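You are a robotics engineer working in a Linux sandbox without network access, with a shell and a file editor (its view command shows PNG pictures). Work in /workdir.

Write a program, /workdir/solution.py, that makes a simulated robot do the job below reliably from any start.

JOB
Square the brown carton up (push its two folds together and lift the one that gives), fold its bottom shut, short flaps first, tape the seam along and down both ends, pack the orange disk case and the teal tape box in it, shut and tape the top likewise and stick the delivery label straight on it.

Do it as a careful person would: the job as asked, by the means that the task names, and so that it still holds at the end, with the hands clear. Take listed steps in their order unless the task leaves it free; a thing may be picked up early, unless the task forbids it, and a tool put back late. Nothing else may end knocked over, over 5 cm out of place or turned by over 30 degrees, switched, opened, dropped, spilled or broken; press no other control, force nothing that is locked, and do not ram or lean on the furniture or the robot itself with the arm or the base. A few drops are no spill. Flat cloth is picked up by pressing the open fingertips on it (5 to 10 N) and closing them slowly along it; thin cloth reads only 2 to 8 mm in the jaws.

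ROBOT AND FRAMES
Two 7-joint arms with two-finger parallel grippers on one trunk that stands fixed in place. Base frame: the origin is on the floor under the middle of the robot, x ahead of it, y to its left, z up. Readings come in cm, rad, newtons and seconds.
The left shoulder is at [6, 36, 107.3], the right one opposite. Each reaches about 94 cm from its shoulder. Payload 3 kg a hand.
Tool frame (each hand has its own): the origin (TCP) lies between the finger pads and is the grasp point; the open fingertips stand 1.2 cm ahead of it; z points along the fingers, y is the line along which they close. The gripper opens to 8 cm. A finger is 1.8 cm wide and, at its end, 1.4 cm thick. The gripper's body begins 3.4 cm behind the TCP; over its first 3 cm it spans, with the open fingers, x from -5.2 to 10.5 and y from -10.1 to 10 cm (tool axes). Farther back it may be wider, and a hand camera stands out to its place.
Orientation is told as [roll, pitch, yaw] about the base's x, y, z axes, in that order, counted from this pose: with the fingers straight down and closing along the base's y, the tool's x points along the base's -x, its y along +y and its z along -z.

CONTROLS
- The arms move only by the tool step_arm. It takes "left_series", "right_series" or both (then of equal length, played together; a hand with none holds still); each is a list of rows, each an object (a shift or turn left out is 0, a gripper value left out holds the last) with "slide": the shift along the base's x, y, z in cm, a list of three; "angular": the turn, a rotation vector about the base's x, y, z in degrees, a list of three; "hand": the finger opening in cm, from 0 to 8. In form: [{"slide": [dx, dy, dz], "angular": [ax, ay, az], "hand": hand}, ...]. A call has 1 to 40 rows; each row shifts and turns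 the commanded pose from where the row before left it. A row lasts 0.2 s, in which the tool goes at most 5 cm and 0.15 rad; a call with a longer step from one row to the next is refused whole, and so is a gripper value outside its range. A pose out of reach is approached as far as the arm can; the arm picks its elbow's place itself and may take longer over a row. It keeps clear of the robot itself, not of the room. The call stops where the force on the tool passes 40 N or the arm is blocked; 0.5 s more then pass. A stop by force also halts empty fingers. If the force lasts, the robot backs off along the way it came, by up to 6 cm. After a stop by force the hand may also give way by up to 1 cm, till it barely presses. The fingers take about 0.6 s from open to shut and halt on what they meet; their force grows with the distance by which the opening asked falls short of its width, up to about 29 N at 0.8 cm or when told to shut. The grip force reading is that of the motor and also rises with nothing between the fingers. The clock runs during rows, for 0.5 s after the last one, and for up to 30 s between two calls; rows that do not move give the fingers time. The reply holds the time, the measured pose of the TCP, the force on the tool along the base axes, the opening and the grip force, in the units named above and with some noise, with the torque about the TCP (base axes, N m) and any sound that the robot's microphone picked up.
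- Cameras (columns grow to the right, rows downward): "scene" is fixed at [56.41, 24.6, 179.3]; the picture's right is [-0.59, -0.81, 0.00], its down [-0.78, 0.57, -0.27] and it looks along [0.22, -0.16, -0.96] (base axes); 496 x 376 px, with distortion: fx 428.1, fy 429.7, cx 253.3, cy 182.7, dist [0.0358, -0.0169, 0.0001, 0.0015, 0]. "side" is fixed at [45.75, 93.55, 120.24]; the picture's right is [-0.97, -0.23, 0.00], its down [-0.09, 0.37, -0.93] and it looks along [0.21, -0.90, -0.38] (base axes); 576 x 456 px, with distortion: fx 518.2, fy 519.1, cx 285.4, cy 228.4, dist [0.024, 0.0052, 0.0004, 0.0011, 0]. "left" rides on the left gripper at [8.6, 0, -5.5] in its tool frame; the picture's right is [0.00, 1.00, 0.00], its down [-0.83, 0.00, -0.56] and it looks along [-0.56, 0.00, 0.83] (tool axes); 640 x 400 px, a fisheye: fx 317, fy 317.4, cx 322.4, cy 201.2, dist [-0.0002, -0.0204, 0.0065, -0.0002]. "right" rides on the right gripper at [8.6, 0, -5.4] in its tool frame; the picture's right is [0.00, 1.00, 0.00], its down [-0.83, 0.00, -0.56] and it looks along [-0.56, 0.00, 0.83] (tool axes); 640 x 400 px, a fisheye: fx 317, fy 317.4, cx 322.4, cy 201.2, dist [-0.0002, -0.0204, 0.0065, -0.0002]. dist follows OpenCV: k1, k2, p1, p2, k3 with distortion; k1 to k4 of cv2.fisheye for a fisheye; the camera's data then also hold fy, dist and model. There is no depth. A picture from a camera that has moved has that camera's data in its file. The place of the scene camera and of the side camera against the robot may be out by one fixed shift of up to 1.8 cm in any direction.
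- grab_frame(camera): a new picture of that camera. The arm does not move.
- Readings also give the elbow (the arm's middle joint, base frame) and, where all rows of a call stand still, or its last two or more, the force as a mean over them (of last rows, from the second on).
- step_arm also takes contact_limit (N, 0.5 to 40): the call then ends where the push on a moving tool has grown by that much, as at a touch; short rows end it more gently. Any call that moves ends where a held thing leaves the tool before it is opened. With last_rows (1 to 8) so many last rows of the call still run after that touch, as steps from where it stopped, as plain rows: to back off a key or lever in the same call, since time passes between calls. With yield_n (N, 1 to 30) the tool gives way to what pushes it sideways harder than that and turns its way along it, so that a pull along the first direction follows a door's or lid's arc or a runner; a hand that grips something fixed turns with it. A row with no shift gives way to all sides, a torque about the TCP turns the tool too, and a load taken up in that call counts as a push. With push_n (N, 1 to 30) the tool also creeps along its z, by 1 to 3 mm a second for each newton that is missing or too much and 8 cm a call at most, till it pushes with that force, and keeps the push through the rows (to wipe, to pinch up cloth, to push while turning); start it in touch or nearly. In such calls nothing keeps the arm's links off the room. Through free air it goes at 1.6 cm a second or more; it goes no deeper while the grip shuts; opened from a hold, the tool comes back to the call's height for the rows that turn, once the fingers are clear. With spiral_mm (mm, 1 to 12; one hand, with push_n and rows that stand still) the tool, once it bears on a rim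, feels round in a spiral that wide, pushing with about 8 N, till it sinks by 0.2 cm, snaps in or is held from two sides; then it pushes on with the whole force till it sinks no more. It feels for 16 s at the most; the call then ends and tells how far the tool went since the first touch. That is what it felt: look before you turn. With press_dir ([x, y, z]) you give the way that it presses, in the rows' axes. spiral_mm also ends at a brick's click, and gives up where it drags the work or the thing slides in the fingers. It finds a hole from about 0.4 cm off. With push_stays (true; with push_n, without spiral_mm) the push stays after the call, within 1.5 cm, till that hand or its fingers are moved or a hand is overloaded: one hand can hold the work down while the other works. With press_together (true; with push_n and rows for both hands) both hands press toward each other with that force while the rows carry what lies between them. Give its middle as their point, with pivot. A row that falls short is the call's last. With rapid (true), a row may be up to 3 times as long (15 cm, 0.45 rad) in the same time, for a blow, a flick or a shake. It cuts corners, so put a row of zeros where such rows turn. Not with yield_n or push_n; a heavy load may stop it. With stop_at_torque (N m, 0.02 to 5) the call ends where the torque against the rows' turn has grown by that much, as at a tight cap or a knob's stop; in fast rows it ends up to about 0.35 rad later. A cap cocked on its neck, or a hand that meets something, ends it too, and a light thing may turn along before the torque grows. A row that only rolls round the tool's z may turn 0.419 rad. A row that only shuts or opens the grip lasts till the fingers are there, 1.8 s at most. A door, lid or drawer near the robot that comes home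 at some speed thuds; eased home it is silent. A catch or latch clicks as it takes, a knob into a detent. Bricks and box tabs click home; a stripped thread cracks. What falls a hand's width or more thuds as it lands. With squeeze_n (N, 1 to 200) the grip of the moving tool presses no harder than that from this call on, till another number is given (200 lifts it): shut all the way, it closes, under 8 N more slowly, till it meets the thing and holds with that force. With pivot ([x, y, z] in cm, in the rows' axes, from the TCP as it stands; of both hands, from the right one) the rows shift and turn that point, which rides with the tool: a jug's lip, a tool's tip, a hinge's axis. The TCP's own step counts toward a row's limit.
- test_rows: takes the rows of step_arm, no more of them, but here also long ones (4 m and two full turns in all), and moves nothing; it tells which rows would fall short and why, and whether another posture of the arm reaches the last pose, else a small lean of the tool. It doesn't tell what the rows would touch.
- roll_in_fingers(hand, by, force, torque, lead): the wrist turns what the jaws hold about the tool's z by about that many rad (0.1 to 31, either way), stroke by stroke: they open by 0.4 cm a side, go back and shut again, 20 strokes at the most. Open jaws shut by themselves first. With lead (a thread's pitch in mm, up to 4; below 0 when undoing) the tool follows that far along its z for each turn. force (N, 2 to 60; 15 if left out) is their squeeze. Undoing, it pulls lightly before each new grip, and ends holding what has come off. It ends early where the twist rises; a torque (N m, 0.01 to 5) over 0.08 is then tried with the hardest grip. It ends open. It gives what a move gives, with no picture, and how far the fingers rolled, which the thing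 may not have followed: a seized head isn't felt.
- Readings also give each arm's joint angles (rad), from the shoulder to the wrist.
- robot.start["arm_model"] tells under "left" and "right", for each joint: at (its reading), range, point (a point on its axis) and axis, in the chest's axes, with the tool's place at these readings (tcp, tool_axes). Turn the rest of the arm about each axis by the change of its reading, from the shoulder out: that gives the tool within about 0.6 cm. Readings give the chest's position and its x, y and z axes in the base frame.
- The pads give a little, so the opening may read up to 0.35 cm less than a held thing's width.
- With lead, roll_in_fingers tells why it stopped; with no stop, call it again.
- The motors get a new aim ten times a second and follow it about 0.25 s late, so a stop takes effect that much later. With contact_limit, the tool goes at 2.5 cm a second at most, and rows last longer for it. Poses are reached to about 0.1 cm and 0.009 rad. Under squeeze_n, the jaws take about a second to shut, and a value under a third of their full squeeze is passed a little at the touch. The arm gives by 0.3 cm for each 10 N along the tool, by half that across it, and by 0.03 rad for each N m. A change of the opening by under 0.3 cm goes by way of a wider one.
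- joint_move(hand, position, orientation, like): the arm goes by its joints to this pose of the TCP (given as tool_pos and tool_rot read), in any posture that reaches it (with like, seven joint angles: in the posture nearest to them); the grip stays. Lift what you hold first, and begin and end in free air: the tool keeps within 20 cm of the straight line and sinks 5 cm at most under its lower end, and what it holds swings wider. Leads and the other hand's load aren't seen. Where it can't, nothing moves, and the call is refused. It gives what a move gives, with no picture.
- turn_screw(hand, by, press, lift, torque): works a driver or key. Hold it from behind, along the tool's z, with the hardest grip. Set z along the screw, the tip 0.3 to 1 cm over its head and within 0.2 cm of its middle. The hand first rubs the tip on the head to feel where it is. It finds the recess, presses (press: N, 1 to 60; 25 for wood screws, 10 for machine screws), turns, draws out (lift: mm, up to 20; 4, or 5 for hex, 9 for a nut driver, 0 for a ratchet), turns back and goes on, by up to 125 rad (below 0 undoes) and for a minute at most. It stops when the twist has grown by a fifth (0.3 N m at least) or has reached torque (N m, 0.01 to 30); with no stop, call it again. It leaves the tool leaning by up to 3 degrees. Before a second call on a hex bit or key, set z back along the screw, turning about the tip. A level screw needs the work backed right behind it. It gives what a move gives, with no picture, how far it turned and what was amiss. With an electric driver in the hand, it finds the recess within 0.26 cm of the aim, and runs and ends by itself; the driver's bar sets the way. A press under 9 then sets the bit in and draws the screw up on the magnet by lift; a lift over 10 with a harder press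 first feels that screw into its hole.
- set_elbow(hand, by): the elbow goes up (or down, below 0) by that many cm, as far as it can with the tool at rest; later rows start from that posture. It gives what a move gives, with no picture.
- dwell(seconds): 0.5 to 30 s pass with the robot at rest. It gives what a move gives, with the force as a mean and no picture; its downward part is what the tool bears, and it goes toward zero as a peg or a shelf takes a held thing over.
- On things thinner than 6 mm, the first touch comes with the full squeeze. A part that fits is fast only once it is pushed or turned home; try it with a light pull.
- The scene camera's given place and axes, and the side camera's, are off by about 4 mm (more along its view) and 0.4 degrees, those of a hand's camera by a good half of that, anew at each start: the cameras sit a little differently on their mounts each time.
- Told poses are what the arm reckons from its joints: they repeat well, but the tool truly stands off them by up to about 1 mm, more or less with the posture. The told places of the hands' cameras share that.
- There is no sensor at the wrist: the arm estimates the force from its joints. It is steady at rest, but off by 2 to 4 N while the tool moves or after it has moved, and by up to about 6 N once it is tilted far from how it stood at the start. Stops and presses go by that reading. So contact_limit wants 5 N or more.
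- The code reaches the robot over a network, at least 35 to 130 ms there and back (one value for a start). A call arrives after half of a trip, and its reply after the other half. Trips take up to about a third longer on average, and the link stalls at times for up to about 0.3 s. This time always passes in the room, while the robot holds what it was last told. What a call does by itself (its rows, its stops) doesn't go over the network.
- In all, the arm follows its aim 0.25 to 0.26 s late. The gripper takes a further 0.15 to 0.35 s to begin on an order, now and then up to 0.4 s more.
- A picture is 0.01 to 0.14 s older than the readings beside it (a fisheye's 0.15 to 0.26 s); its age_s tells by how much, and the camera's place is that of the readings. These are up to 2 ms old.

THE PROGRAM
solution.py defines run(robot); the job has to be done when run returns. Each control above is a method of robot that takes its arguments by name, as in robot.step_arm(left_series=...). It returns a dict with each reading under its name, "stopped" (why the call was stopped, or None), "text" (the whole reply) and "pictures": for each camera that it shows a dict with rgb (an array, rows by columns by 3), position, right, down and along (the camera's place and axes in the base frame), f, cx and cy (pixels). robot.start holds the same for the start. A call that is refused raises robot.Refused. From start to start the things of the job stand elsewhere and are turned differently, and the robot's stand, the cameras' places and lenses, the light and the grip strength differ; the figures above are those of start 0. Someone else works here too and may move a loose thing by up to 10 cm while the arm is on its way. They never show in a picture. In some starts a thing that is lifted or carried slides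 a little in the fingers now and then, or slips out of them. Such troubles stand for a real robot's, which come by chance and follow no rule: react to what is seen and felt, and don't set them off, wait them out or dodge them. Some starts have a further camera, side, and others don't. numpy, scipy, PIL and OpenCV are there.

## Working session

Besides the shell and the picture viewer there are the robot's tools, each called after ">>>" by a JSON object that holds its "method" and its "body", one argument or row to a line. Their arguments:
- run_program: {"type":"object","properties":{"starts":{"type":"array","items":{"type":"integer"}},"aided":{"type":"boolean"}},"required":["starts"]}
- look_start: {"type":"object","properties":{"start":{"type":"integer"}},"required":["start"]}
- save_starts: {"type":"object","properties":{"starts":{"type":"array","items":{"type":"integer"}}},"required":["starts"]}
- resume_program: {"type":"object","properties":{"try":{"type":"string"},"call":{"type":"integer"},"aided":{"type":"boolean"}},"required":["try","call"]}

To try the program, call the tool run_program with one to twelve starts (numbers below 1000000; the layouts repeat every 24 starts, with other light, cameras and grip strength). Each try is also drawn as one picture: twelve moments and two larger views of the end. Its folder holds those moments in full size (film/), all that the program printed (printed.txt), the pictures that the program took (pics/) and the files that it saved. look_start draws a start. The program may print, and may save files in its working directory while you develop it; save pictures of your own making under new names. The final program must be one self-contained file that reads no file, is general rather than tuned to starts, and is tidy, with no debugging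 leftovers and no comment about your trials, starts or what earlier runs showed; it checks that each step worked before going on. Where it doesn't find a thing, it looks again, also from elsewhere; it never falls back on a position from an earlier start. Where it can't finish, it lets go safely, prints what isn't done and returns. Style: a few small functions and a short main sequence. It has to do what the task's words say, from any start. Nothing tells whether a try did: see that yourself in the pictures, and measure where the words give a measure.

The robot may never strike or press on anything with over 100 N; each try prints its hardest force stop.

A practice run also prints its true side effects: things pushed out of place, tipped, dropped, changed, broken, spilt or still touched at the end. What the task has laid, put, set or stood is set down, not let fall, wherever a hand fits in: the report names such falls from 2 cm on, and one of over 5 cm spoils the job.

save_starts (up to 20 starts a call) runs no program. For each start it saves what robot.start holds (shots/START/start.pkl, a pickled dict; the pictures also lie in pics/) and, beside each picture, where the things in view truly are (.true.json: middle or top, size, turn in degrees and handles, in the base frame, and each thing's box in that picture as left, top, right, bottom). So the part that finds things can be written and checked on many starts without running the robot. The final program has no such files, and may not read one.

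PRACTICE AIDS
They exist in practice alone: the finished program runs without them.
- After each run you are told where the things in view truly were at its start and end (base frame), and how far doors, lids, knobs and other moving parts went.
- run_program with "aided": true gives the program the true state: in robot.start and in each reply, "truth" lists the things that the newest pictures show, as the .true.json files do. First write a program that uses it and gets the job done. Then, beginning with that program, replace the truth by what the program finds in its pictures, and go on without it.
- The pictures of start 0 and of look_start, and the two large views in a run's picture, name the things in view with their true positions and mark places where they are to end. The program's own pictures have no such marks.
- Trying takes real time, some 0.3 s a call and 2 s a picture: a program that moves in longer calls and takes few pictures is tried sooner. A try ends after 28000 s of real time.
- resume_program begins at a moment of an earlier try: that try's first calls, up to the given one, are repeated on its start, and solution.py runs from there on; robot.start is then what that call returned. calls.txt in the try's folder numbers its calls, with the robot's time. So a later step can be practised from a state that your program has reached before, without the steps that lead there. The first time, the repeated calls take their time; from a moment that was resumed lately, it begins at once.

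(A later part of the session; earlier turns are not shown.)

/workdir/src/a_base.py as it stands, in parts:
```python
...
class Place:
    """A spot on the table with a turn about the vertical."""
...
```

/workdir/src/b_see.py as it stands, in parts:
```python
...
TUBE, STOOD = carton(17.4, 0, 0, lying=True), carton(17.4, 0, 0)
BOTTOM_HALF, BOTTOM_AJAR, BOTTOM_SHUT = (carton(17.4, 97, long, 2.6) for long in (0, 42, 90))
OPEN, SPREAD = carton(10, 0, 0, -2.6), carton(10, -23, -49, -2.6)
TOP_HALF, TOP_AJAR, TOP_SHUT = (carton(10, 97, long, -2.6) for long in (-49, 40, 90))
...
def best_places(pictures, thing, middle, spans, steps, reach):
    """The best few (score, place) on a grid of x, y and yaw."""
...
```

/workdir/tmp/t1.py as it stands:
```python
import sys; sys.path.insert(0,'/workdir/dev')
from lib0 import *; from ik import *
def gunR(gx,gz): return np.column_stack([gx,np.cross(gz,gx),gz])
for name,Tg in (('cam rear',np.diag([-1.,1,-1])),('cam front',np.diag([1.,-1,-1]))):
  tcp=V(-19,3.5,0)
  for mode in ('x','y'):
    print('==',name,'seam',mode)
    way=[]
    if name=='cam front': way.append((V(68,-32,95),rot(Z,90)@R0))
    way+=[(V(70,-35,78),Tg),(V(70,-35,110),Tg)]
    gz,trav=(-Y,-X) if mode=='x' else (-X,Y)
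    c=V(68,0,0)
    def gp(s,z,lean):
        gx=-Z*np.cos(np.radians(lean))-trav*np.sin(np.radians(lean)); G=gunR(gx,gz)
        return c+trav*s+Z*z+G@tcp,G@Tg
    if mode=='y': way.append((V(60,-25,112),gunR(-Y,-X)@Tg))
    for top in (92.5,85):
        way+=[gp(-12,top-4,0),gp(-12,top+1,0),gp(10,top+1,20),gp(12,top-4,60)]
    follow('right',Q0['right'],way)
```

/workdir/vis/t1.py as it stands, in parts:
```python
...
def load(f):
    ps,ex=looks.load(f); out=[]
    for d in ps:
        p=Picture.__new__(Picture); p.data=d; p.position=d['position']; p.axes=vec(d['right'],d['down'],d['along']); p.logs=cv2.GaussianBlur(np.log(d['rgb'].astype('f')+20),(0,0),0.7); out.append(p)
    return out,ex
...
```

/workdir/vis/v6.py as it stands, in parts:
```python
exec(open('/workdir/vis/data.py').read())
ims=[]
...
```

```bash
cd /workdir; cat runs/039_start14/looks.txt; grep -n "run_tape\|hold_shut\|take_gun\|put_back" runs/039_start14/moves.txt | head -60 | cut -c1-230
```

```text
1 #4 FLAT 69.3 -10.9 -11 s0.32 e 0.3 -0.3 -0 z 0.87 th 2.0 
      GUN 70.9 -40.6 2 s0.53 
      LABEL 89.9 17.3 0 s0.52 e 0.4 -0.2 0
      CASE 57.6 17.9 -9 s0.44 e 0.2 -0.1 -0
      TAPE_BOX 70.4 26.6 -61 s0.57 e 0.2 -0.1 -0
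2 #10 GUN 71.0 -40.5 2 s0.68 e 0.2 -0.4 0 z 2.9
3 #13 TAPE_BOX 70.2 26.6 -63 s0.72 e 0.0 -0.1 -2 z 1.2
4 #21 TAPE_BOX 60.3 41.0 -58 s0.73 e 0.0 -0.1 -0 z 1.2
5 #24 CASE 57.6 17.9 -9 s0.57 e 0.2 -0.1 0 z 1.7
6 #32 CASE 59.0 29.4 -9 s0.56 e 0.2 -0.1 -0 z 1.7
7 #37 FLAT 69.1 -10.6 -10 s0.28 e 0.1 0.1 -0 z 0.62 th 2.0 
8 #47 FLAT 65.5 -5.9 -4 s0.30 e -0.0 0.1 0 z 0.62 th 2.0 
9 #59 TUBE 66.2 1.7 -4 s0.57 e 0.2 0.2 0 z 7.87 th 92.3 
      FLAT 66.9 -15.8 8 s0.08 
10 #69 STOOD 65.0 -7.2 -91 s0.72 e -0.0 -0.2 -0 z 12.40 th 90.2 
      TUBE 64.1 0.8 -0 s0.37 
11 #78 BOTTOM_HALF 65.0 -7.4 -89 s0.67 e 0.0 -0.1 0 z 12.40 th 89.9 lb=98 rb=99
      STOOD 65.1 -7.4 -90 s0.66 
12 #91 BOTTOM_HALF 65.2 -7.2 0 s0.62 e 0.1 -0.2 -0 z 12.40 th 87.4 lb=97 rb=99
      BOTTOM_HALF 59.6 -5.2 -88 s0.41 
13 #100 BOTTOM_AJAR 65.2 -7.6 0 s0.63 e 0.1 -0.2 0 z 12.40 th 87.4 Kb=42 fb=42 lb=97 rb=99
      BOTTOM_HALF 65.2 -7.6 0 s0.52 
14 #107 GUN 70.9 -40.5 2 s0.67 e 0.1 -0.4 0 z 2.9
15 #139 BOTTOM_SHUT 65.5 -7.6 2 s0.61 e -0.0 -0.1 0 z 12.40 th 87.4 Kb=90 fb=90 lb=97 rb=99
      BOTTOM_AJAR 65.5 -7.6 2 s0.52 
16 #149 OPEN 64.9 -7.2 -1 s0.68 e -0.0 -0.1 -0 z 5.00 th 87.4 Kb=90 fb=90 lb=95 rb=96
      BOTTOM_SHUT 64.9 -8.0 4 s0.53 
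17 #160 SPREAD 65.2 -7.3 -1 s0.65 e 0.2 -0.2 -0 z 5.01 th 87.4 Kb=90 fb=90 lb=94 rb=96 Kt=-49 ft=-49 lt=-22 rt=-24
      OPEN 64.9 -7.2 -1 s0.42 
18 #164 CASE 59.0 29.4 -9 s0.58 e 0.2 -0.1 0 z 1.7
19 #177 SPREAD 65.3 -7.3 -1 s0.66 e 0.2 -0.1 -0 z 5.00 th 87.4 Kb=90 fb=90 lb=90 rb=96 Kt=-49 ft=-49 lt=-22 rt=-24
      SPREAD 65.3 -7.3 -1 s0.66 
20 #181 IN 65.1 -6.1 -3 s0.21 e -0.1 0.2 -2 z 2.3
21 #185 TAPE_BOX 60.3 41.0 -59 s0.73 e 0.0 -0.1 -1 z 1.2
22 #198 SPREAD 65.3 -7.3 -1 s0.67 e 0.2 -0.1 0 z 5.01 th 87.4 Kb=90 fb=90 lb=90 rb=96 Kt=-49 ft=-49 lt=-22 rt=-24
      SPREAD 65.3 -7.3 -1 s0.67 
23 #202 IN 65.4 -6.3 -0 s0.47 e 0.1 -0.1 -0 z 5.2
24 #211 TOP_HALF 65.8 -6.9 1 s0.62 e 0.1 -0.1 -0 z 5.00 th 87.4 Kb=90 fb=90 lb=90 rb=95 Kt=-49 ft=-38 lt=94 rt=103
      SPREAD 65.9 -6.9 1 s0.50 
25 #220 TOP_AJAR 65.7 -7.2 1 s0.58 e 0.0 -0.2 0 z 4.99 th 87.4 Kb=90 fb=90 lb=90 rb=95 Kt=36 ft=37 lt=94 rt=103
      TOP_HALF 65.7 -6.9 1 s0.47 
26 #227 GUN 71.2 -40.3 2 s0.68 e 0.2 -0.4 0 z 2.9
27 #261 TOP_SHUT 65.7 -7.2 1 s0.51 e -0.1 -0.1 -0 z 5.00 th 87.4 Kb=90 fb=90 lb=90 rb=95 Kt=91 ft=90 lt=94 rt=103
      TOP_AJAR 65.7 -7.1 1 s0.46 
28 #268 GUN 71.9 -40.4 2 s0.67 e 0.2 -0.4 0 z 2.9
29 #302 TOP_SHUT 65.9 -7.2 1 s0.50 e -0.0 -0.1 -0 z 5.01 th 87.4 Kb=90 fb=90 lb=90 rb=95 Kt=91 ft=90 lt=94 rt=103
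      TOP_SHUT 65.9 -7.2 1 s0.50 
30 #309 GUN 72.4 -40.4 3 s0.68 e 0.2 -0.4 -0 z 2.9
31 #343 TOP_SHUT 66.0 -7.2 1 s0.50 e -0.1 -0.1 -0 z 5.01 th 87.4 Kb=90 fb=90 lb=90 rb=95 Kt=91 ft=90 lt=94 rt=103
      TOP_SHUT 66.0 -7.2 1 s0.50 
77:#108 take_gun:590 t233.1 | l p[51.88 29.94 108.99] F[-0.5 -0.9 -0.5] o8.01 g0 | r p[71.89 -40.44 83.11] F[-1.3 -0.6 -1.4] o5.98 g0  
78:#109 take_gun:591 t235.8 | l p[51.9 29.94 108.98] F[-0.8 -0.8 -0.7] o8.01 g0 | r p[71.92 -40.4 78.1] F[-0.8 0.3 0.3] o5.98 g0  
79:#110 take_gun:591 t237.4 | l p[51.91 29.93 108.98] F[-0.7 -1.0 -0.6] o8.01 g0 | r p[71.91 -40.4 78.11] F[-0.5 -0.5 0.8] o2.2 g34  
80:#111 take_gun:594 t240.3 | l p[51.96 29.92 108.97] F[0.3 -1.4 0.2] o8.01 g0 | r p[71.87 -40.4 108.01] F[-0.8 0.0 -4.7] o2.2 g34  
81:#112 hold_shut:560 t243.7 | l p[57.33 -7.69 99.05] F[-0.8 0.5 1.0] o8.01 g0 | r p[71.86 -40.41 107.99] F[-1.7 0.6 -4.1] o2.2 g34  
82:#113 hold_shut:563 t245.8 | l p[57.37 -7.67 97.9] F[-0.4 -1.7 1.1] o7.31 g0 | r p[71.86 -40.42 107.99] F[-1.6 0.8 -4.6] o2.2 g34  
83:#114 hold_shut:563 t247.5 | l p[57.36 -7.67 97.21] F[-1.5 0.1 3.7] o5.84 g1 | r p[71.85 -40.41 107.99] F[-1.9 0.4 -4.4] o2.2 g34  
84:#115 hold_shut:563 t249.0 | l p[57.37 -7.71 96.27] F[-1.3 0.9 6.5] o4.83 g0 | r p[71.84 -40.41 108.0] F[-1.6 0.3 -4.8] o2.2 g33  
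85:#116 hold_shut:563 t250.6 | l p[57.36 -7.68 95.14] F[-1.2 0.0 7.7] o3.99 g0 | r p[71.84 -40.42 108.0] F[-1.4 0.7 -4.2] o2.2 g34  
86:#117 hold_shut:564 t252.5 | l p[57.39 -7.75 93.75] F[-1.1 0.9 12.4] o3.95 g0 | r p[71.84 -40.41 108.0] F[-1.1 1.2 -4.4] o2.2 g34  
87:#118 run_tape:610 t258.9 | l p[57.39 -7.75 93.74] F[-1.0 0.6 13.5] o3.95 g0 | r p[81.66 -7.77 105.42] F[-0.9 0.4 -3.5] o2.2 g34  
88:#119 run_tape:612 t262.2 | l p[57.24 -7.82 93.76] F[-4.8 1.8 14.1] o3.95 g0 | r p[78.42 -7.96 109.08] F[5.4 0.3 -5.2] o2.31 g34 rip, rip 
89:#120 run_tape:614 t265.1 | l p[57.38 -7.76 93.74] F[-0.5 -0.1 12.7] o3.95 g0 | r p[78.77 -7.78 111.79] F[0.9 0.0 -3.8] o2.2 g34  
90:#121 run_tape:615 t267.5 | l p[57.39 -7.74 93.77] F[-1.1 0.5 1.7] o4.03 g0 | r p[78.76 -7.88 111.38] F[0.6 -0.7 1.0] o2.2 g34 rip stopped in row 9 (right hand): the force on the tool changed by as much as was asked; the command
91:#122 run_tape:618 t270.4 | l p[57.36 -7.75 93.77] F[-0.9 -0.5 0.6] o4.03 g0 | r p[73.25 -7.72 111.4] F[2.1 -0.2 6.2] o2.2 g34 rip, rip 
92:#123 run_tape:619 t275.4 | l p[65.28 -1.91 95.78] F[-1.1 -0.2 -0.4] o8.01 g0 | r p[73.21 -7.71 111.39] F[0.0 -0.6 7.0] o2.2 g34  
93:#124 run_tape:620 t277.4 | l p[65.24 -1.93 93.85] F[-1.8 0.0 10.6] o8.01 g0 | r p[73.2 -7.7 111.38] F[0.7 -1.2 6.1] o2.2 g34  
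94:#125 run_tape:621 t284.5 | l p[65.24 -1.96 93.85] F[-1.6 -0.6 10.8] o8.01 g0 | r p[49.06 -7.76 110.54] F[-0.2 -0.7 3.7] o2.2 g34 rip, rip, rip, rip 
95:#126 run_tape:622 t288.6 | l p[65.25 -1.96 93.85] F[-1.7 -0.6 11.1] o8.01 g0 | r p[38.98 -7.8 103.94] F[0.8 1.6 -5.0] o2.2 g34  
96:#127 run_tape:623 t292.2 | l p[65.39 -1.89 93.85] F[2.2 -1.1 9.5] o7.98 g0 | r p[40.84 -7.72 100.22] F[-4.0 -0.6 -2.5] o2.24 g34 rip, rip 
97:#128 run_tape:625 t295.5 | l p[65.37 -1.89 93.85] F[1.3 -0.4 9.7] o7.98 g0 | r p[44.99 -7.77 103.71] F[-0.3 -0.3 -7.3] o2.24 g34 snap 
98:#129 run_tape:627 t299.9 | l p[65.35 -1.9 93.85] F[1.2 -1.2 9.6] o7.98 g0 | r p[53.42 -29.76 122.63] F[-1.5 -1.1 -3.3] o2.2 g33  
99:#130 run_tape:628 t302.5 | l p[65.22 6.54 107.82] F[-1.3 -0.7 0.7] o8.01 g0 | r p[53.49 -29.77 122.58] F[-0.6 -1.7 -4.3] o2.2 g34  
100:#131 put_back:430 t309.2 | l p[65.23 6.56 107.82] F[-0.8 0.1 1.3] o8.01 g0 | r p[71.96 -40.28 80.83] F[-0.9 -0.4 -4.2] o2.2 g34  
101:#132 put_back:431 t311.2 | l p[65.25 6.55 107.81] F[-0.1 0.0 0.7] o8.01 g0 | r p[71.99 -40.27 78.13] F[-0.5 0.2 -4.9] o2.2 g34  
102:#133 put_back:432 t312.5 | l p[65.23 6.56 107.82] F[-0.5 0.1 1.1] o8.01 g0 | r p[71.96 -40.28 78.15] F[0.9 0.5 -0.8] o5.71 g0  
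103:#134 put_back:433 t313.9 | l p[65.23 6.57 107.81] F[-0.7 -0.3 1.0] o8.01 g0 | r p[71.94 -40.26 90.29] F[-0.2 0.4 -0.2] o5.71 g0  
168:#228 take_gun:590 t513.8 | l p[52.02 29.97 108.98] F[-0.1 -1.5 -0.3] o7.94 g0 | r p[72.2 -40.25 82.95] F[-0.4 0.9 -2.7] o5.95 g0  
169:#229 take_gun:591 t516.5 | l p[52.0 29.96 109.0] F[-0.3 -1.0 0.4] o7.94 g0 | r p[72.26 -40.28 78.13] F[-1.1 0.3 -0.2] o5.95 g0  
170:#230 take_gun:591 t517.9 | l p[52.01 29.97 108.99] F[-0.4 -1.2 0.1] o7.94 g0 | r p[72.17 -40.25 78.04] F[0.2 0.2 -0.5] o2.2 g34  
171:#231 take_gun:594 t520.8 | l p[52.04 29.96 108.97] F[0.5 -0.7 0.7] o7.94 g0 | r p[72.19 -40.24 107.87] F[-0.6 0.6 -5.5] o2.2 g34  
172:#232 hold_shut:560 t524.0 | l p[58.07 -7.27 91.72] F[-1.7 -1.1 1.4] o7.94 g0 | r p[72.2 -40.23 107.98] F[-1.0 2.0 -4.6] o2.2 g34  
173:#233 hold_shut:563 t525.5 | l p[58.04 -7.35 90.55] F[-1.1 -1.2 2.0] o7.38 g1 | r p[72.2 -40.26 107.97] F[-0.7 2.1 -4.4] o2.2 g34  
174:#234 hold_shut:563 t527.4 | l p[58.02 -7.37 89.81] F[-1.4 -1.1 2.9] o6.19 g0 | r p[72.2 -40.27 107.97] F[-1.0 2.1 -4.8] o2.2 g34  
175:#235 hold_shut:563 t529.3 | l p[58.03 -7.37 88.83] F[-2.0 -1.0 4.0] o4.83 g1 | r p[72.2 -40.27 107.97] F[-1.0 2.0 -5.2] o2.2 g34  
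176:#236 hold_shut:563 t531.0 | l p[58.09 -7.33 87.77] F[0.1 -0.8 8.2] o3.99 g0 | r p[72.2 -40.26 107.98] F[-0.4 1.9 -5.0] o2.2 g34  
177:#237 hold_shut:564 t532.8 | l p[58.08 -7.38 86.32] F[-1.2 0.2 13.8] o3.92 g0 | r p[72.18 -40.26 107.98] F[-0.4 2.3 -5.4] o2.2 g34  
178:#238 run_tape:610 t539.5 | l p[58.08 -7.38 86.32] F[-2.1 -1.1 13.4] o3.95 g0 | r p[82.31 -7.0 98.08] F[-0.6 -1.7 -4.3] o2.2 g34  
179:#239 run_tape:612 t542.7 | l p[58.05 -7.39 86.32] F[-2.2 -0.9 13.9] o3.95 g0 | r p[79.12 -7.12 101.81] F[4.9 -0.5 -3.5] o2.31 g34 rip, rip 
180:#240 run_tape:614 t545.6 | l p[58.05 -7.39 86.32] F[-1.5 -0.9 13.5] o3.95 g0 | r p[79.4 -7.08 104.56] F[0.2 -0.9 -5.3] o2.2 g34  
181:#241 run_tape:615 t548.2 | l p[58.05 -7.34 86.35] F[-0.8 1.2 3.3] o4.03 g0 | r p[79.41 -7.03 104.08] F[0.9 -0.8 -0.3] o2.2 g34 rip stopped in row 10 (right hand): the force on the tool changed by as much as was asked; the comm
182:#242 run_tape:618 t551.0 | l p[58.03 -7.39 86.35] F[-1.1 0.3 1.4] o4.03 g0 | r p[73.82 -7.16 104.07] F[2.8 -0.7 3.2] o2.2 g34 rip, rip 
183:#243 run_tape:619 t556.1 | l p[65.63 -1.49 88.5] F[-2.3 1.3 0.2] o8.01 g0 | r p[73.79 -7.18 104.06] F[0.8 -3.0 4.7] o2.2 g34  
184:#244 run_tape:620 t558.1 | l p[65.64 -1.52 86.4] F[-4.8 1.3 9.5] o8.01 g0 | r p[73.76 -7.21 104.05] F[2.0 -2.9 4.1] o2.2 g34  
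185:#245 run_tape:621 t565.2 | l p[65.66 -1.53 86.4] F[-2.9 1.2 8.5] o8.01 g0 | r p[49.65 -7.78 103.08] F[2.4 -0.3 6.5] o2.2 g34 rip, rip, rip, rip 
186:#246 run_tape:622 t569.2 | l p[65.67 -1.53 86.4] F[-4.5 1.0 10.1] o8.01 g0 | r p[39.58 -8.01 96.4] F[0.5 -2.6 -3.8] o2.2 g34  
187:#247 run_tape:623 t572.9 | l p[65.8 -1.52 86.42] F[-0.4 -0.8 8.6] o7.98 g0 | r p[41.47 -7.91 92.64] F[-4.9 -1.8 -3.3] o2.31 g34 rip, rip, snap, rip 
188:#248 run_tape:625 t576.4 | l p[65.79 -1.52 86.42] F[-0.3 -0.9 8.8] o7.98 g0 | r p[45.53 -7.8 96.24] F[-1.9 -3.0 -3.2] o2.27 g34 snap 
189:#249 run_tape:627 t580.6 | l p[65.78 -1.52 86.42] F[-2.2 -0.1 10.6] o7.98 g0 | r p[54.56 -29.6 115.07] F[0.2 0.6 -6.4] o2.2 g34  
190:#250 run_tape:628 t583.4 | l p[65.42 7.05 100.4] F[-1.6 -0.3 0.9] o8.01 g0 | r p[54.57 -29.65 115.08] F[-0.6 -0.1 -5.3] o2.2 g34  
193:#253 put_back:430 t592.8 | l p[65.42 6.91 106.88] F[-1.3 0.0 -0.2] o8.01 g0 | r p[72.51 -40.38 80.62] F[-2.8 -1.5 -3.9] o2.2 g34  
194:#254 put_back:431 t594.8 | l p[65.43 6.91 106.88] F[-1.1 -1.1 0.0] o8.01 g0 | r p[72.52 -40.39 78.03] F[-1.8 -0.3 1.4] o2.2 g34  
195:#255 put_back:432 t596.1 | l p[65.44 6.91 106.87] F[-1.1 -0.8 0.1] o8.01 g0 | r p[72.5 -40.38 77.76] F[0.2 -0.6 -1.3] o5.71 g0  
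196:#256 put_back:433 t597.5 | l p[65.45 6.91 106.86] F[-1.1 -0.8 0.3] o8.01 g0 | r p[72.49 -40.41 90.0] F[-1.3 0.2 -0.8] o5.71 g0  
204:#269 take_gun:590 t617.9 | l p[52.01 29.98 109.0] F[0.2 -1.7 1.1] o8.01 g0 | r p[72.88 -40.31 83.02] F[-2.5 -0.4 -1.6] o5.98 g0  
205:#270 take_gun:591 t620.7 | l p[52.01 29.98 109.0] F[-0.7 -1.4 1.0] o8.01 g0 | r p[72.93 -40.29 78.13] F[-1.4 -0.4 -0.9] o5.98 g0  
206:#271 take_gun:591 t622.2 | l p[52.01 29.98 108.99] F[-0.6 -1.3 1.0] o8.01 g0 | r p[72.93 -40.31 78.14] F[-0.6 -0.2 -0.7] o2.2 g34  
207:#272 take_gun:594 t625.8 | l p[52.03 29.97 108.99] F[-0.8 -1.1 0.2] o8.01 g0 | r p[72.89 -40.25 108.1] F[-0.9 -1.8 -4.6] o2.2 g34  
208:#273 hold_shut:560 t629.2 | l p[57.93 -7.24 91.7] F[-0.9 -1.9 0.3] o8.01 g0 | r p[72.9 -40.25 108.09] F[-0.9 -1.5 -5.8] o2.2 g33  
209:#274 hold_shut:563 t630.6 | l p[57.9 -7.32 90.55] F[-0.2 -1.2 0.3] o7.38 g0 | r p[72.89 -40.26 108.1] F[-0.9 -1.3 -5.9] o2.2 g34  
```

View /workdir/runs/039_start14/film.png

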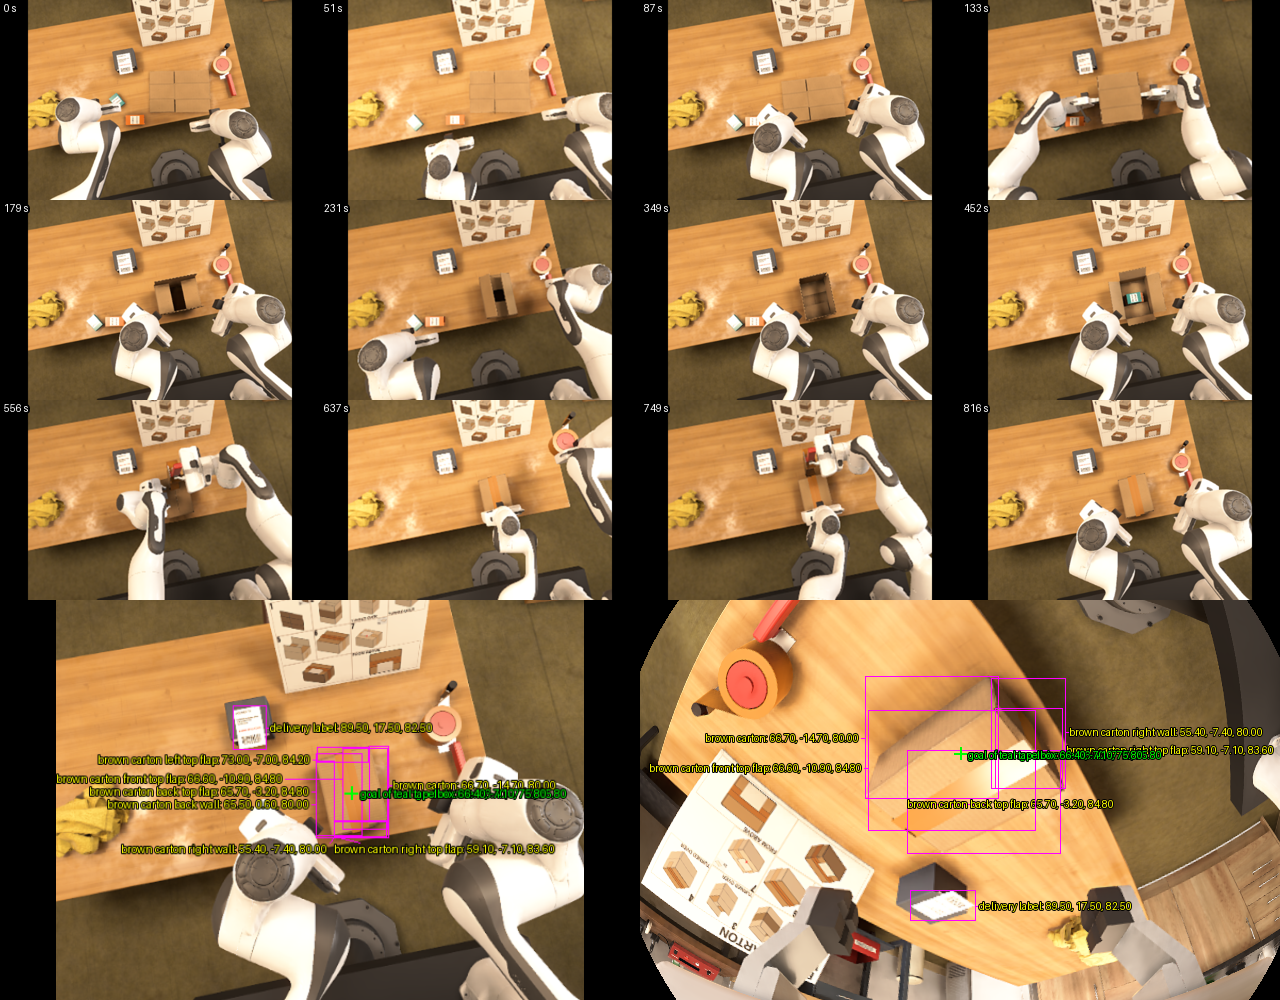

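```bash
cd /workdir && ls -la --time-style=full-iso runs/039_start14 | head -60 | awk '{print $5,$7,$9}'; ls runs/039_start14/pics | wc -l; grep -n "run_tape" runs/039_start14/moves.txt | tail -26 | cut -c1-200; grep -A12 "^#247 " runs/039_start14/texts.txt | cut -c1-400
```

```text
  
4096 01:04:48.669965750 .
4096 00:35:52.110043736 ..
7112 00:00:00.000000000 calls.txt
4096 01:04:48.629965751 film
1644081 00:00:00.000000000 film.png
781754 00:36:06.881947464 look01_FLAT.pkl
776464 00:36:47.777798010 look02_GUN.pkl
373534 00:36:58.091203298 look03_TAPE_BOX.pkl
379818 00:37:25.458262848 look04_TAPE_BOX.pkl
379214 00:37:33.860942833 look05_CASE.pkl
377309 00:37:57.320364743 look06_CASE.pkl
787522 00:38:12.164275076 look07_FLAT.pkl
781553 00:38:44.140414831 look08_FLAT.pkl
788689 00:39:37.761404395 look09_TUBE.pkl
794890 00:40:26.382444961 look10_STOOD.pkl
793184 00:41:04.572533095 look11_BOTTOM_HALF.pkl
791737 00:41:52.804325925 look12_BOTTOM_HALF.pkl
789339 00:42:22.763801889 look13_BOTTOM_AJAR.pkl
765659 00:42:46.189795184 look14_GUN.pkl
792306 00:47:17.785182714 look15_BOTTOM_SHUT.pkl
801542 00:48:01.355481010 look16_OPEN.pkl
800671 00:48:35.548595408 look17_SPREAD.pkl
375759 00:48:46.307743066 look18_CASE.pkl
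792723 00:49:33.708453500 look19_SPREAD.pkl
801665 00:49:45.886293454 look20_IN.pkl
375530 00:49:54.279900093 look21_TAPE_BOX.pkl
802218 00:50:50.482003392 look22_SPREAD.pkl
804487 00:51:00.209061257 look23_IN.pkl
803270 00:51:51.034195326 look24_TOP_HALF.pkl
795955 00:52:26.050079921 look25_TOP_AJAR.pkl
766577 00:52:43.392831266 look26_GUN.pkl
791901 00:56:14.546255710 look27_TOP_SHUT.pkl
768490 00:56:34.008263526 look28_GUN.pkl
784463 00:59:28.833537377 look29_TOP_SHUT.pkl
767774 00:59:48.278147675 look30_GUN.pkl
787253 01:03:37.735734517 look31_TOP_SHUT.pkl
2982 01:03:38.877968884 looks.txt
36836 01:03:44.753968620 moves.txt
4096 01:03:37.695348839 pics
379 01:03:38.877968884 printed.txt
44148 00:35:52.116750496 solution.py
222840 01:03:44.753968620 texts.txt
154
214:#279 run_tape:610 t643.9 | l p[57.91 -7.33 86.32] F[-3.9 2.3 13.6] o3.92 g0 | r p[82.26 -7.01 98.14] F[-0.1 -0.1 -6.0] o2.2 g34  
215:#280 run_tape:612 t647.2 | l p[57.91 -7.34 86.32] F[-4.1 2.3 13.9] o3.92 g0 | r p[78.99 -7.09 101.96] F[7.4 -1.2 -4.7] o2.34 g34 rip, rip 
216:#281 run_tape:614 t650.1 | l p[57.91 -7.34 86.32] F[-3.0 2.0 13.7] o3.92 g0 | r p[79.36 -7.03 104.68] F[0.9 -1.5 -3.9] o2.2 g34  
217:#282 run_tape:615 t652.9 | l p[57.92 -7.35 86.35] F[-0.8 0.0 2.1] o3.92 g0 | r p[79.32 -7.0 104.02] F[1.7 -0.8 0.3] o2.2 g34 rip stopped in row 11 (right hand): the force on the tool changed by as
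218:#283 run_tape:618 t655.8 | l p[57.9 -7.35 86.35] F[-1.0 -0.1 0.9] o3.92 g0 | r p[73.78 -7.27 103.99] F[1.8 -1.6 7.3] o2.2 g34 rip, rip 
219:#284 run_tape:619 t660.9 | l p[65.64 -1.41 88.45] F[-0.8 0.6 0.3] o7.98 g0 | r p[73.73 -7.28 103.97] F[-0.9 -2.6 7.0] o2.2 g34  
220:#285 run_tape:620 t662.9 | l p[65.57 -1.53 86.42] F[-3.9 0.7 10.3] o7.94 g0 | r p[73.73 -7.27 103.97] F[-0.8 -2.8 6.9] o2.2 g34  
221:#286 run_tape:621 t670.0 | l p[65.6 -1.54 86.42] F[-2.6 0.3 10.1] o7.94 g0 | r p[49.57 -7.63 103.1] F[-0.3 0.1 5.6] o2.2 g34 rip, rip, rip, rip 
222:#287 run_tape:622 t674.0 | l p[65.61 -1.54 86.42] F[-3.7 -0.2 10.6] o7.98 g0 | r p[39.52 -7.79 96.54] F[0.7 -1.8 -4.1] o2.2 g34  
223:#288 run_tape:623 t677.7 | l p[65.73 -1.51 86.43] F[0.5 -0.3 10.0] o7.98 g0 | r p[41.32 -7.7 92.83] F[-6.2 -3.0 -2.7] o2.27 g34 rip, rip, snap, rip 
224:#289 run_tape:625 t681.2 | l p[65.72 -1.51 86.43] F[0.0 -0.5 10.1] o7.98 g0 | r p[45.47 -7.79 96.31] F[-2.5 0.0 -4.9] o2.27 g34 snap 
225:#290 run_tape:627 t685.4 | l p[65.7 -1.5 86.43] F[-0.5 0.1 10.2] o7.98 g0 | r p[54.29 -29.66 115.18] F[-1.2 -1.1 -2.1] o2.2 g34  
226:#291 run_tape:628 t688.1 | l p[65.39 6.96 100.36] F[-1.1 -0.3 0.1] o7.98 g0 | r p[54.31 -29.66 115.2] F[-0.1 -1.0 -3.8] o2.2 g34  
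250:#320 run_tape:610 t749.0 | l p[58.2 -7.4 86.33] F[-3.1 2.3 12.0] o3.95 g0 | r p[82.5 -6.92 98.03] F[0.3 -0.6 -4.3] o2.2 g35  
251:#321 run_tape:612 t752.3 | l p[58.19 -7.41 86.32] F[-3.8 2.5 12.4] o3.95 g0 | r p[79.32 -7.05 101.77] F[7.2 -0.8 -5.1] o2.34 g35 rip, rip 
252:#322 run_tape:614 t755.2 | l p[58.2 -7.41 86.32] F[-2.5 2.7 11.9] o3.95 g0 | r p[79.7 -7.03 104.48] F[-0.4 0.4 -3.5] o2.2 g34  
253:#323 run_tape:615 t757.8 | l p[58.2 -7.41 86.35] F[0.6 0.3 1.6] o3.95 g0 | r p[79.65 -6.95 103.99] F[-1.0 -0.4 0.6] o2.2 g34 rip stopped in row 10 (right hand): the force on the tool changed by as
254:#324 run_tape:618 t760.7 | l p[58.18 -7.41 86.36] F[-0.3 0.2 1.1] o3.95 g0 | r p[74.0 -7.19 103.97] F[1.5 -1.4 7.7] o2.2 g35 rip, rip 
255:#325 run_tape:619 t765.8 | l p[65.84 -1.41 88.42] F[-1.4 -0.1 0.4] o7.98 g0 | r p[73.92 -7.15 103.96] F[-0.9 -1.6 6.3] o2.2 g33  
256:#326 run_tape:620 t767.9 | l p[65.81 -1.39 86.45] F[-3.9 -0.8 10.7] o7.98 g0 | r p[73.92 -7.14 103.96] F[-0.9 -2.4 7.1] o2.2 g34  
257:#327 run_tape:621 t775.0 | l p[65.83 -1.4 86.45] F[-3.3 -0.4 10.2] o7.98 g0 | r p[49.78 -7.78 103.08] F[1.6 -0.8 3.1] o2.2 g34 rip, rip, rip, rip 
258:#328 run_tape:622 t779.0 | l p[65.85 -1.4 86.45] F[-2.9 -0.3 10.2] o7.98 g1 | r p[39.67 -8.11 96.54] F[-1.1 -0.9 -2.4] o2.2 g34  
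259:#329 run_tape:623 t782.7 | l p[65.96 -1.38 86.43] F[0.4 0.0 9.9] o7.94 g0 | r p[41.6 -8.01 92.75] F[-7.8 -0.9 -3.6] o2.27 g33 rip, rip, snap, rip 
260:#330 run_tape:625 t786.0 | l p[65.96 -1.37 86.43] F[0.1 -0.1 9.9] o7.94 g0 | r p[45.67 -7.91 96.36] F[-2.7 -1.7 -6.2] o2.27 g34 snap 
261:#331 run_tape:627 t790.2 | l p[65.95 -1.37 86.43] F[-1.0 0.9 11.2] o7.94 g0 | r p[54.72 -29.7 115.23] F[-0.9 0.7 -3.6] o2.2 g34  
262:#332 run_tape:628 t792.9 | l p[65.55 7.02 100.37] F[-1.6 -1.2 0.8] o7.98 g0 | r p[54.76 -29.71 115.18] F[-1.6 -0.8 -3.9] o2.2 g33  
#247 time_s: 572.9
left_tool_pos: [65.8, -1.52, 86.42]
left_tool_rot: [0.003, -0.792, -1.552]
left_contact_force: [-0.4, -0.8, 8.6]
left_wrist_torque: [-0.19, -0.09, 0.32]
left_opening: 7.98
left_grip_force: 0.0
left_joint angles: [-2.112, -0.82, 2.426, 1.728, 1.625, 1.077, -2.107]
left_elbow: [24.68, 15.29, 124.3]
right_tool_pos: [41.47, -7.91, 92.64]
right_tool_rot: [1.569, 0.583, 0.023]
right_contact_force: [-4.9, -1.8, -3.3]
right_wrist_torque: [0.14, 1.15, 0.22]
```

```bash
cd /workdir && cat tmp/looks.py; python3 tmp/looks.py tmp/o.png 2 1 runs/039_start14/look15_*.pkl runs/039_start14/look16_*.pkl runs/039_start14/look27_*.pkl
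```

```text
import pickle,cv2,numpy as np,sys
def load(f):
    pics,ex=pickle.load(open(f,'rb'))
    for p in pics:
        p['rgb']=cv2.imdecode(p['rgb'],1)
        for k in('position','right','down','along'): p[k]=np.array(p[k],float)
    return pics,ex
def sheet(out,ims,cols,scale):
    ims=[cv2.resize(i,None,fx=scale,fy=scale,interpolation=cv2.INTER_AREA) for i in ims]
    h=max(i.shape[0] for i in ims); w=max(i.shape[1] for i in ims)
    S=np.zeros((h*((len(ims)+cols-1)//cols),w*cols,3),np.uint8)
    for k,i in enumerate(ims): S[k//cols*h:k//cols*h+i.shape[0],k%cols*w:k%cols*w+i.shape[1]]=i
    cv2.imwrite(out,S)
if __name__=='__main__':
    ims=[]
    for f in sys.argv[4:]:
        for p in load(f)[0]:
            if p['cam'] in('left','right'):
                i=p['rgb'][::-1,::-1,::-1].copy(); cv2.putText(i,f[5:]+' '+p['cam'],(3,392),0,0.55,(0,255,255),2); ims.append(i)
    sheet(sys.argv[1],ims,int(sys.argv[2]),float(sys.argv[3]))
```

View /workdir/tmp/o.png

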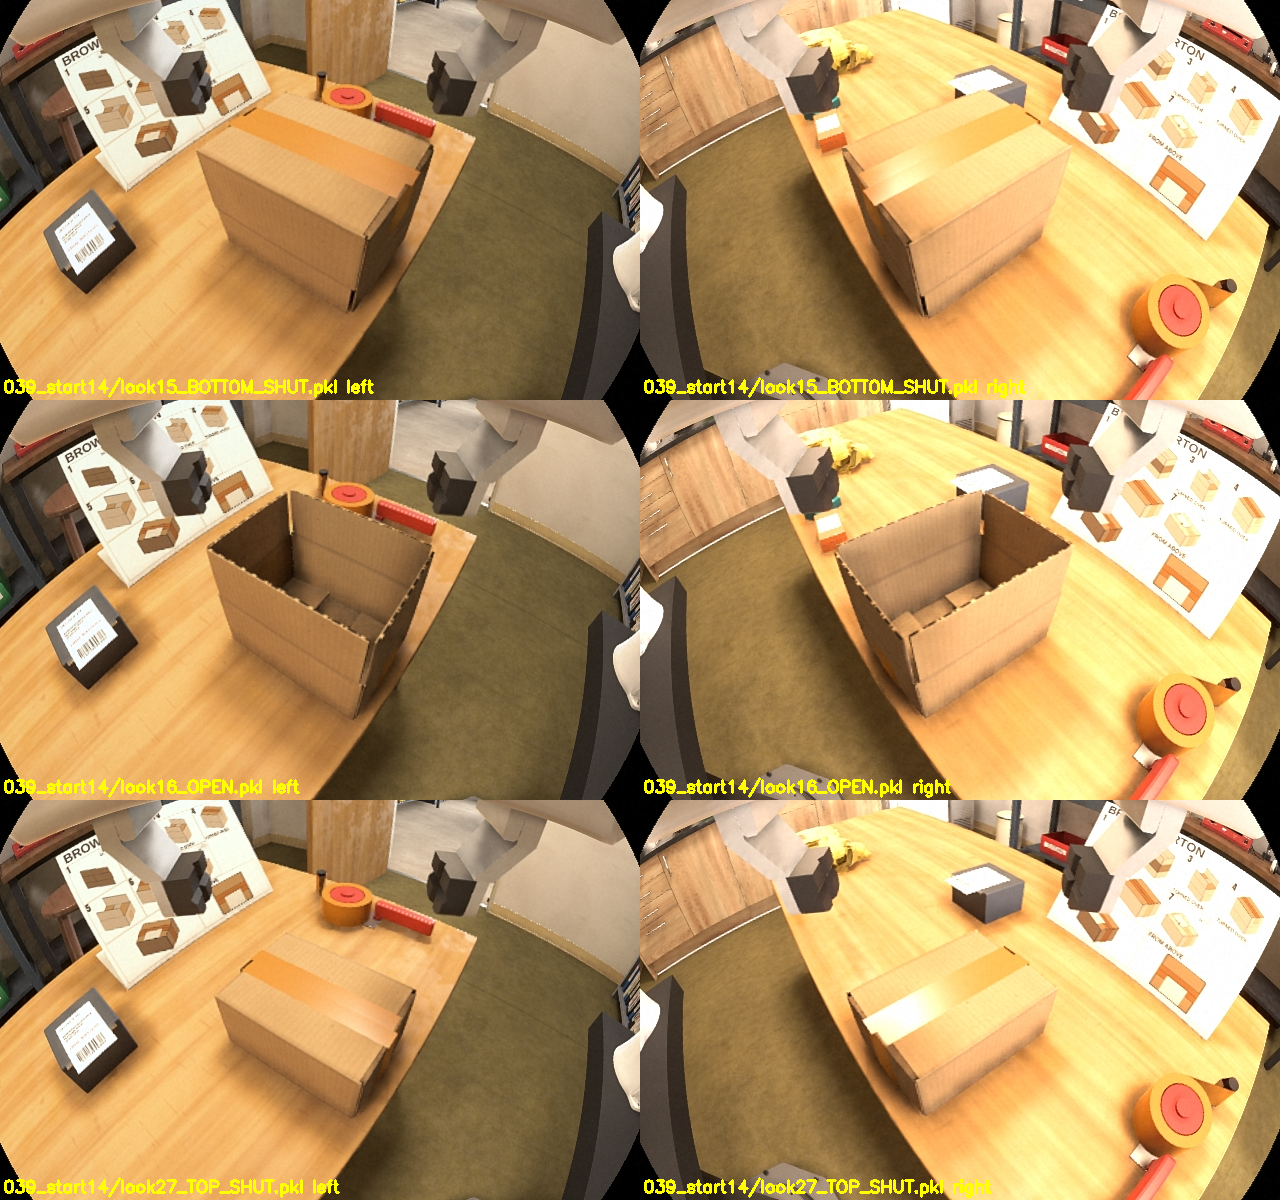

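```bash
cd /workdir && cat vis/t1.py; cat tmp/ed.py; nproc
```

```text
import sys,os,time,glob; sys.path+=['/workdir/dev','/workdir/tmp']
import looks
exec(open('/workdir/src/a_base.py').read()+open('/workdir/src/b_see.py').read())
def load(f):
    ps,ex=looks.load(f); out=[]
    for d in ps:
        p=Picture.__new__(Picture); p.data=d; p.position=d['position']; p.axes=vec(d['right'],d['down'],d['along']); p.logs=cv2.GaussianBlur(np.log(d['rgb'].astype('f')+20),(0,0),0.7); out.append(p)
    return out,ex
if __name__=='__main__':
  for f,k in (('035_start14/look01',TUBE),('035_start14/look04',BOTTOM_HALF),('035_start14/look06',GUN),('035_start14/look07',BOTTOM_SHUT),('038_start14/look03',SPREAD),('038_start14/look04',CASE)):
    pics,ex=load(glob.glob(f'/workdir/runs/{f}*')[0]); T=Place(**ex['true']); g=Place(T.x+2.3,T.y-3.1,T.yaw+7); t=time.time()
    s,_,p=match(pics,k,g,(12,12,45)); print(f,f'{s:.2f} {p.x-T.x:5.2f} {p.y-T.y:5.2f} {p.yaw-T.yaw:4.1f}',round(time.time()-t,1))
def sub(f,a,b):
    f='/workdir/src/'+{'a':'a_base','b':'b_see','c':'c_steps','d':'d_main','z':'z_dev'}.get(f,f)+'.py'
    s=open(f).read(); assert s.count(a)==1,(f,a,s.count(a)); open(f,'w').write(s.replace(a,b))
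2
```

```bash
cd /workdir && cat > vis/conf.py <<'E'
# confusion of carton states at the true place
import sys; sys.path+=['/workdir/vis']
from t1 import *
ST='TUBE STOOD BOTTOM_HALF BOTTOM_AJAR BOTTOM_SHUT OPEN SPREAD TOP_HALF TOP_AJAR TOP_SHUT'.split()
print(' '*32,*[f'{s[:1]+s[-4:]:>5}' for s in ST])
for f in sorted(sum((glob.glob(f'/workdir/runs/{a}*/look*.pkl') for a in sys.argv[1:]),[])):
    key=f.split('/')[-1][7:-4]
    if key not in ST: continue
    pics,ex=load(f); P=Place(**ex['found'])
    print(f'{f[14:-4].replace("look",""):32}',*[f'{best_places(pics,globals()[s],P,(.3,.3,1),(.15,.15,1),.25)[0][0]:4.2f}{"*" if s==key else " "}' for s in ST])
E
time python3 vis/conf.py 039; python3 tmp/looks.py tmp/o.png 2 1 runs/039_start14/look10_*.pkl runs/039_start14/look11_*.pkl runs/039_start14/look24_*.pkl
```

```text
                                 TTUBE STOOD BHALF BAJAR BSHUT OOPEN SREAD THALF TAJAR TSHUT
039_start14/09_TUBE              0.57* 0.35  0.31  0.28  0.27  0.26  0.32  0.31  0.31  0.32 
039_start14/10_STOOD             0.29  0.72* 0.58  0.42  0.43  0.54  0.35  0.33  0.36  0.34 
039_start14/11_BOTTOM_HALF       0.31  0.66  0.67* 0.51  0.51  0.56  0.35  0.34  0.37  0.34 
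039_start14/12_BOTTOM_HALF       0.33  0.53  0.62* 0.49  0.51  0.41  0.31  0.29  0.35  0.31 
039_start14/13_BOTTOM_AJAR       0.34  0.48  0.52  0.63* 0.52  0.42  0.28  0.27  0.27  0.28 
039_start14/15_BOTTOM_SHUT       0.34  0.44  0.48  0.52  0.61* 0.45  0.29  0.26  0.28  0.29 
039_start14/16_OPEN              0.43  0.49  0.44  0.47  0.49  0.68* 0.44  0.39  0.41  0.44 
039_start14/17_SPREAD            0.33  0.41  0.36  0.33  0.31  0.42  0.65* 0.57  0.47  0.53 
039_start14/19_SPREAD            0.33  0.40  0.35  0.32  0.30  0.41  0.66* 0.57  0.46  0.53 
039_start14/22_SPREAD            0.32  0.40  0.35  0.32  0.31  0.42  0.67* 0.59  0.47  0.53 
039_start14/24_TOP_HALF          0.32  0.42  0.35  0.31  0.30  0.36  0.50  0.62* 0.55  0.53 
039_start14/25_TOP_AJAR          0.32  0.44  0.39  0.35  0.36  0.40  0.43  0.47  0.58* 0.46 
039_start14/27_TOP_SHUT          0.34  0.41  0.36  0.36  0.34  0.38  0.41  0.42  0.45  0.51*
039_start14/29_TOP_SHUT          0.34  0.41  0.35  0.36  0.33  0.38  0.40  0.42  0.45  0.50*
039_start14/31_TOP_SHUT          0.34  0.41  0.35  0.35  0.33  0.38  0.40  0.41  0.45  0.50*
real	0m4.759s
user	0m4.327s
sys	0m0.208s
```

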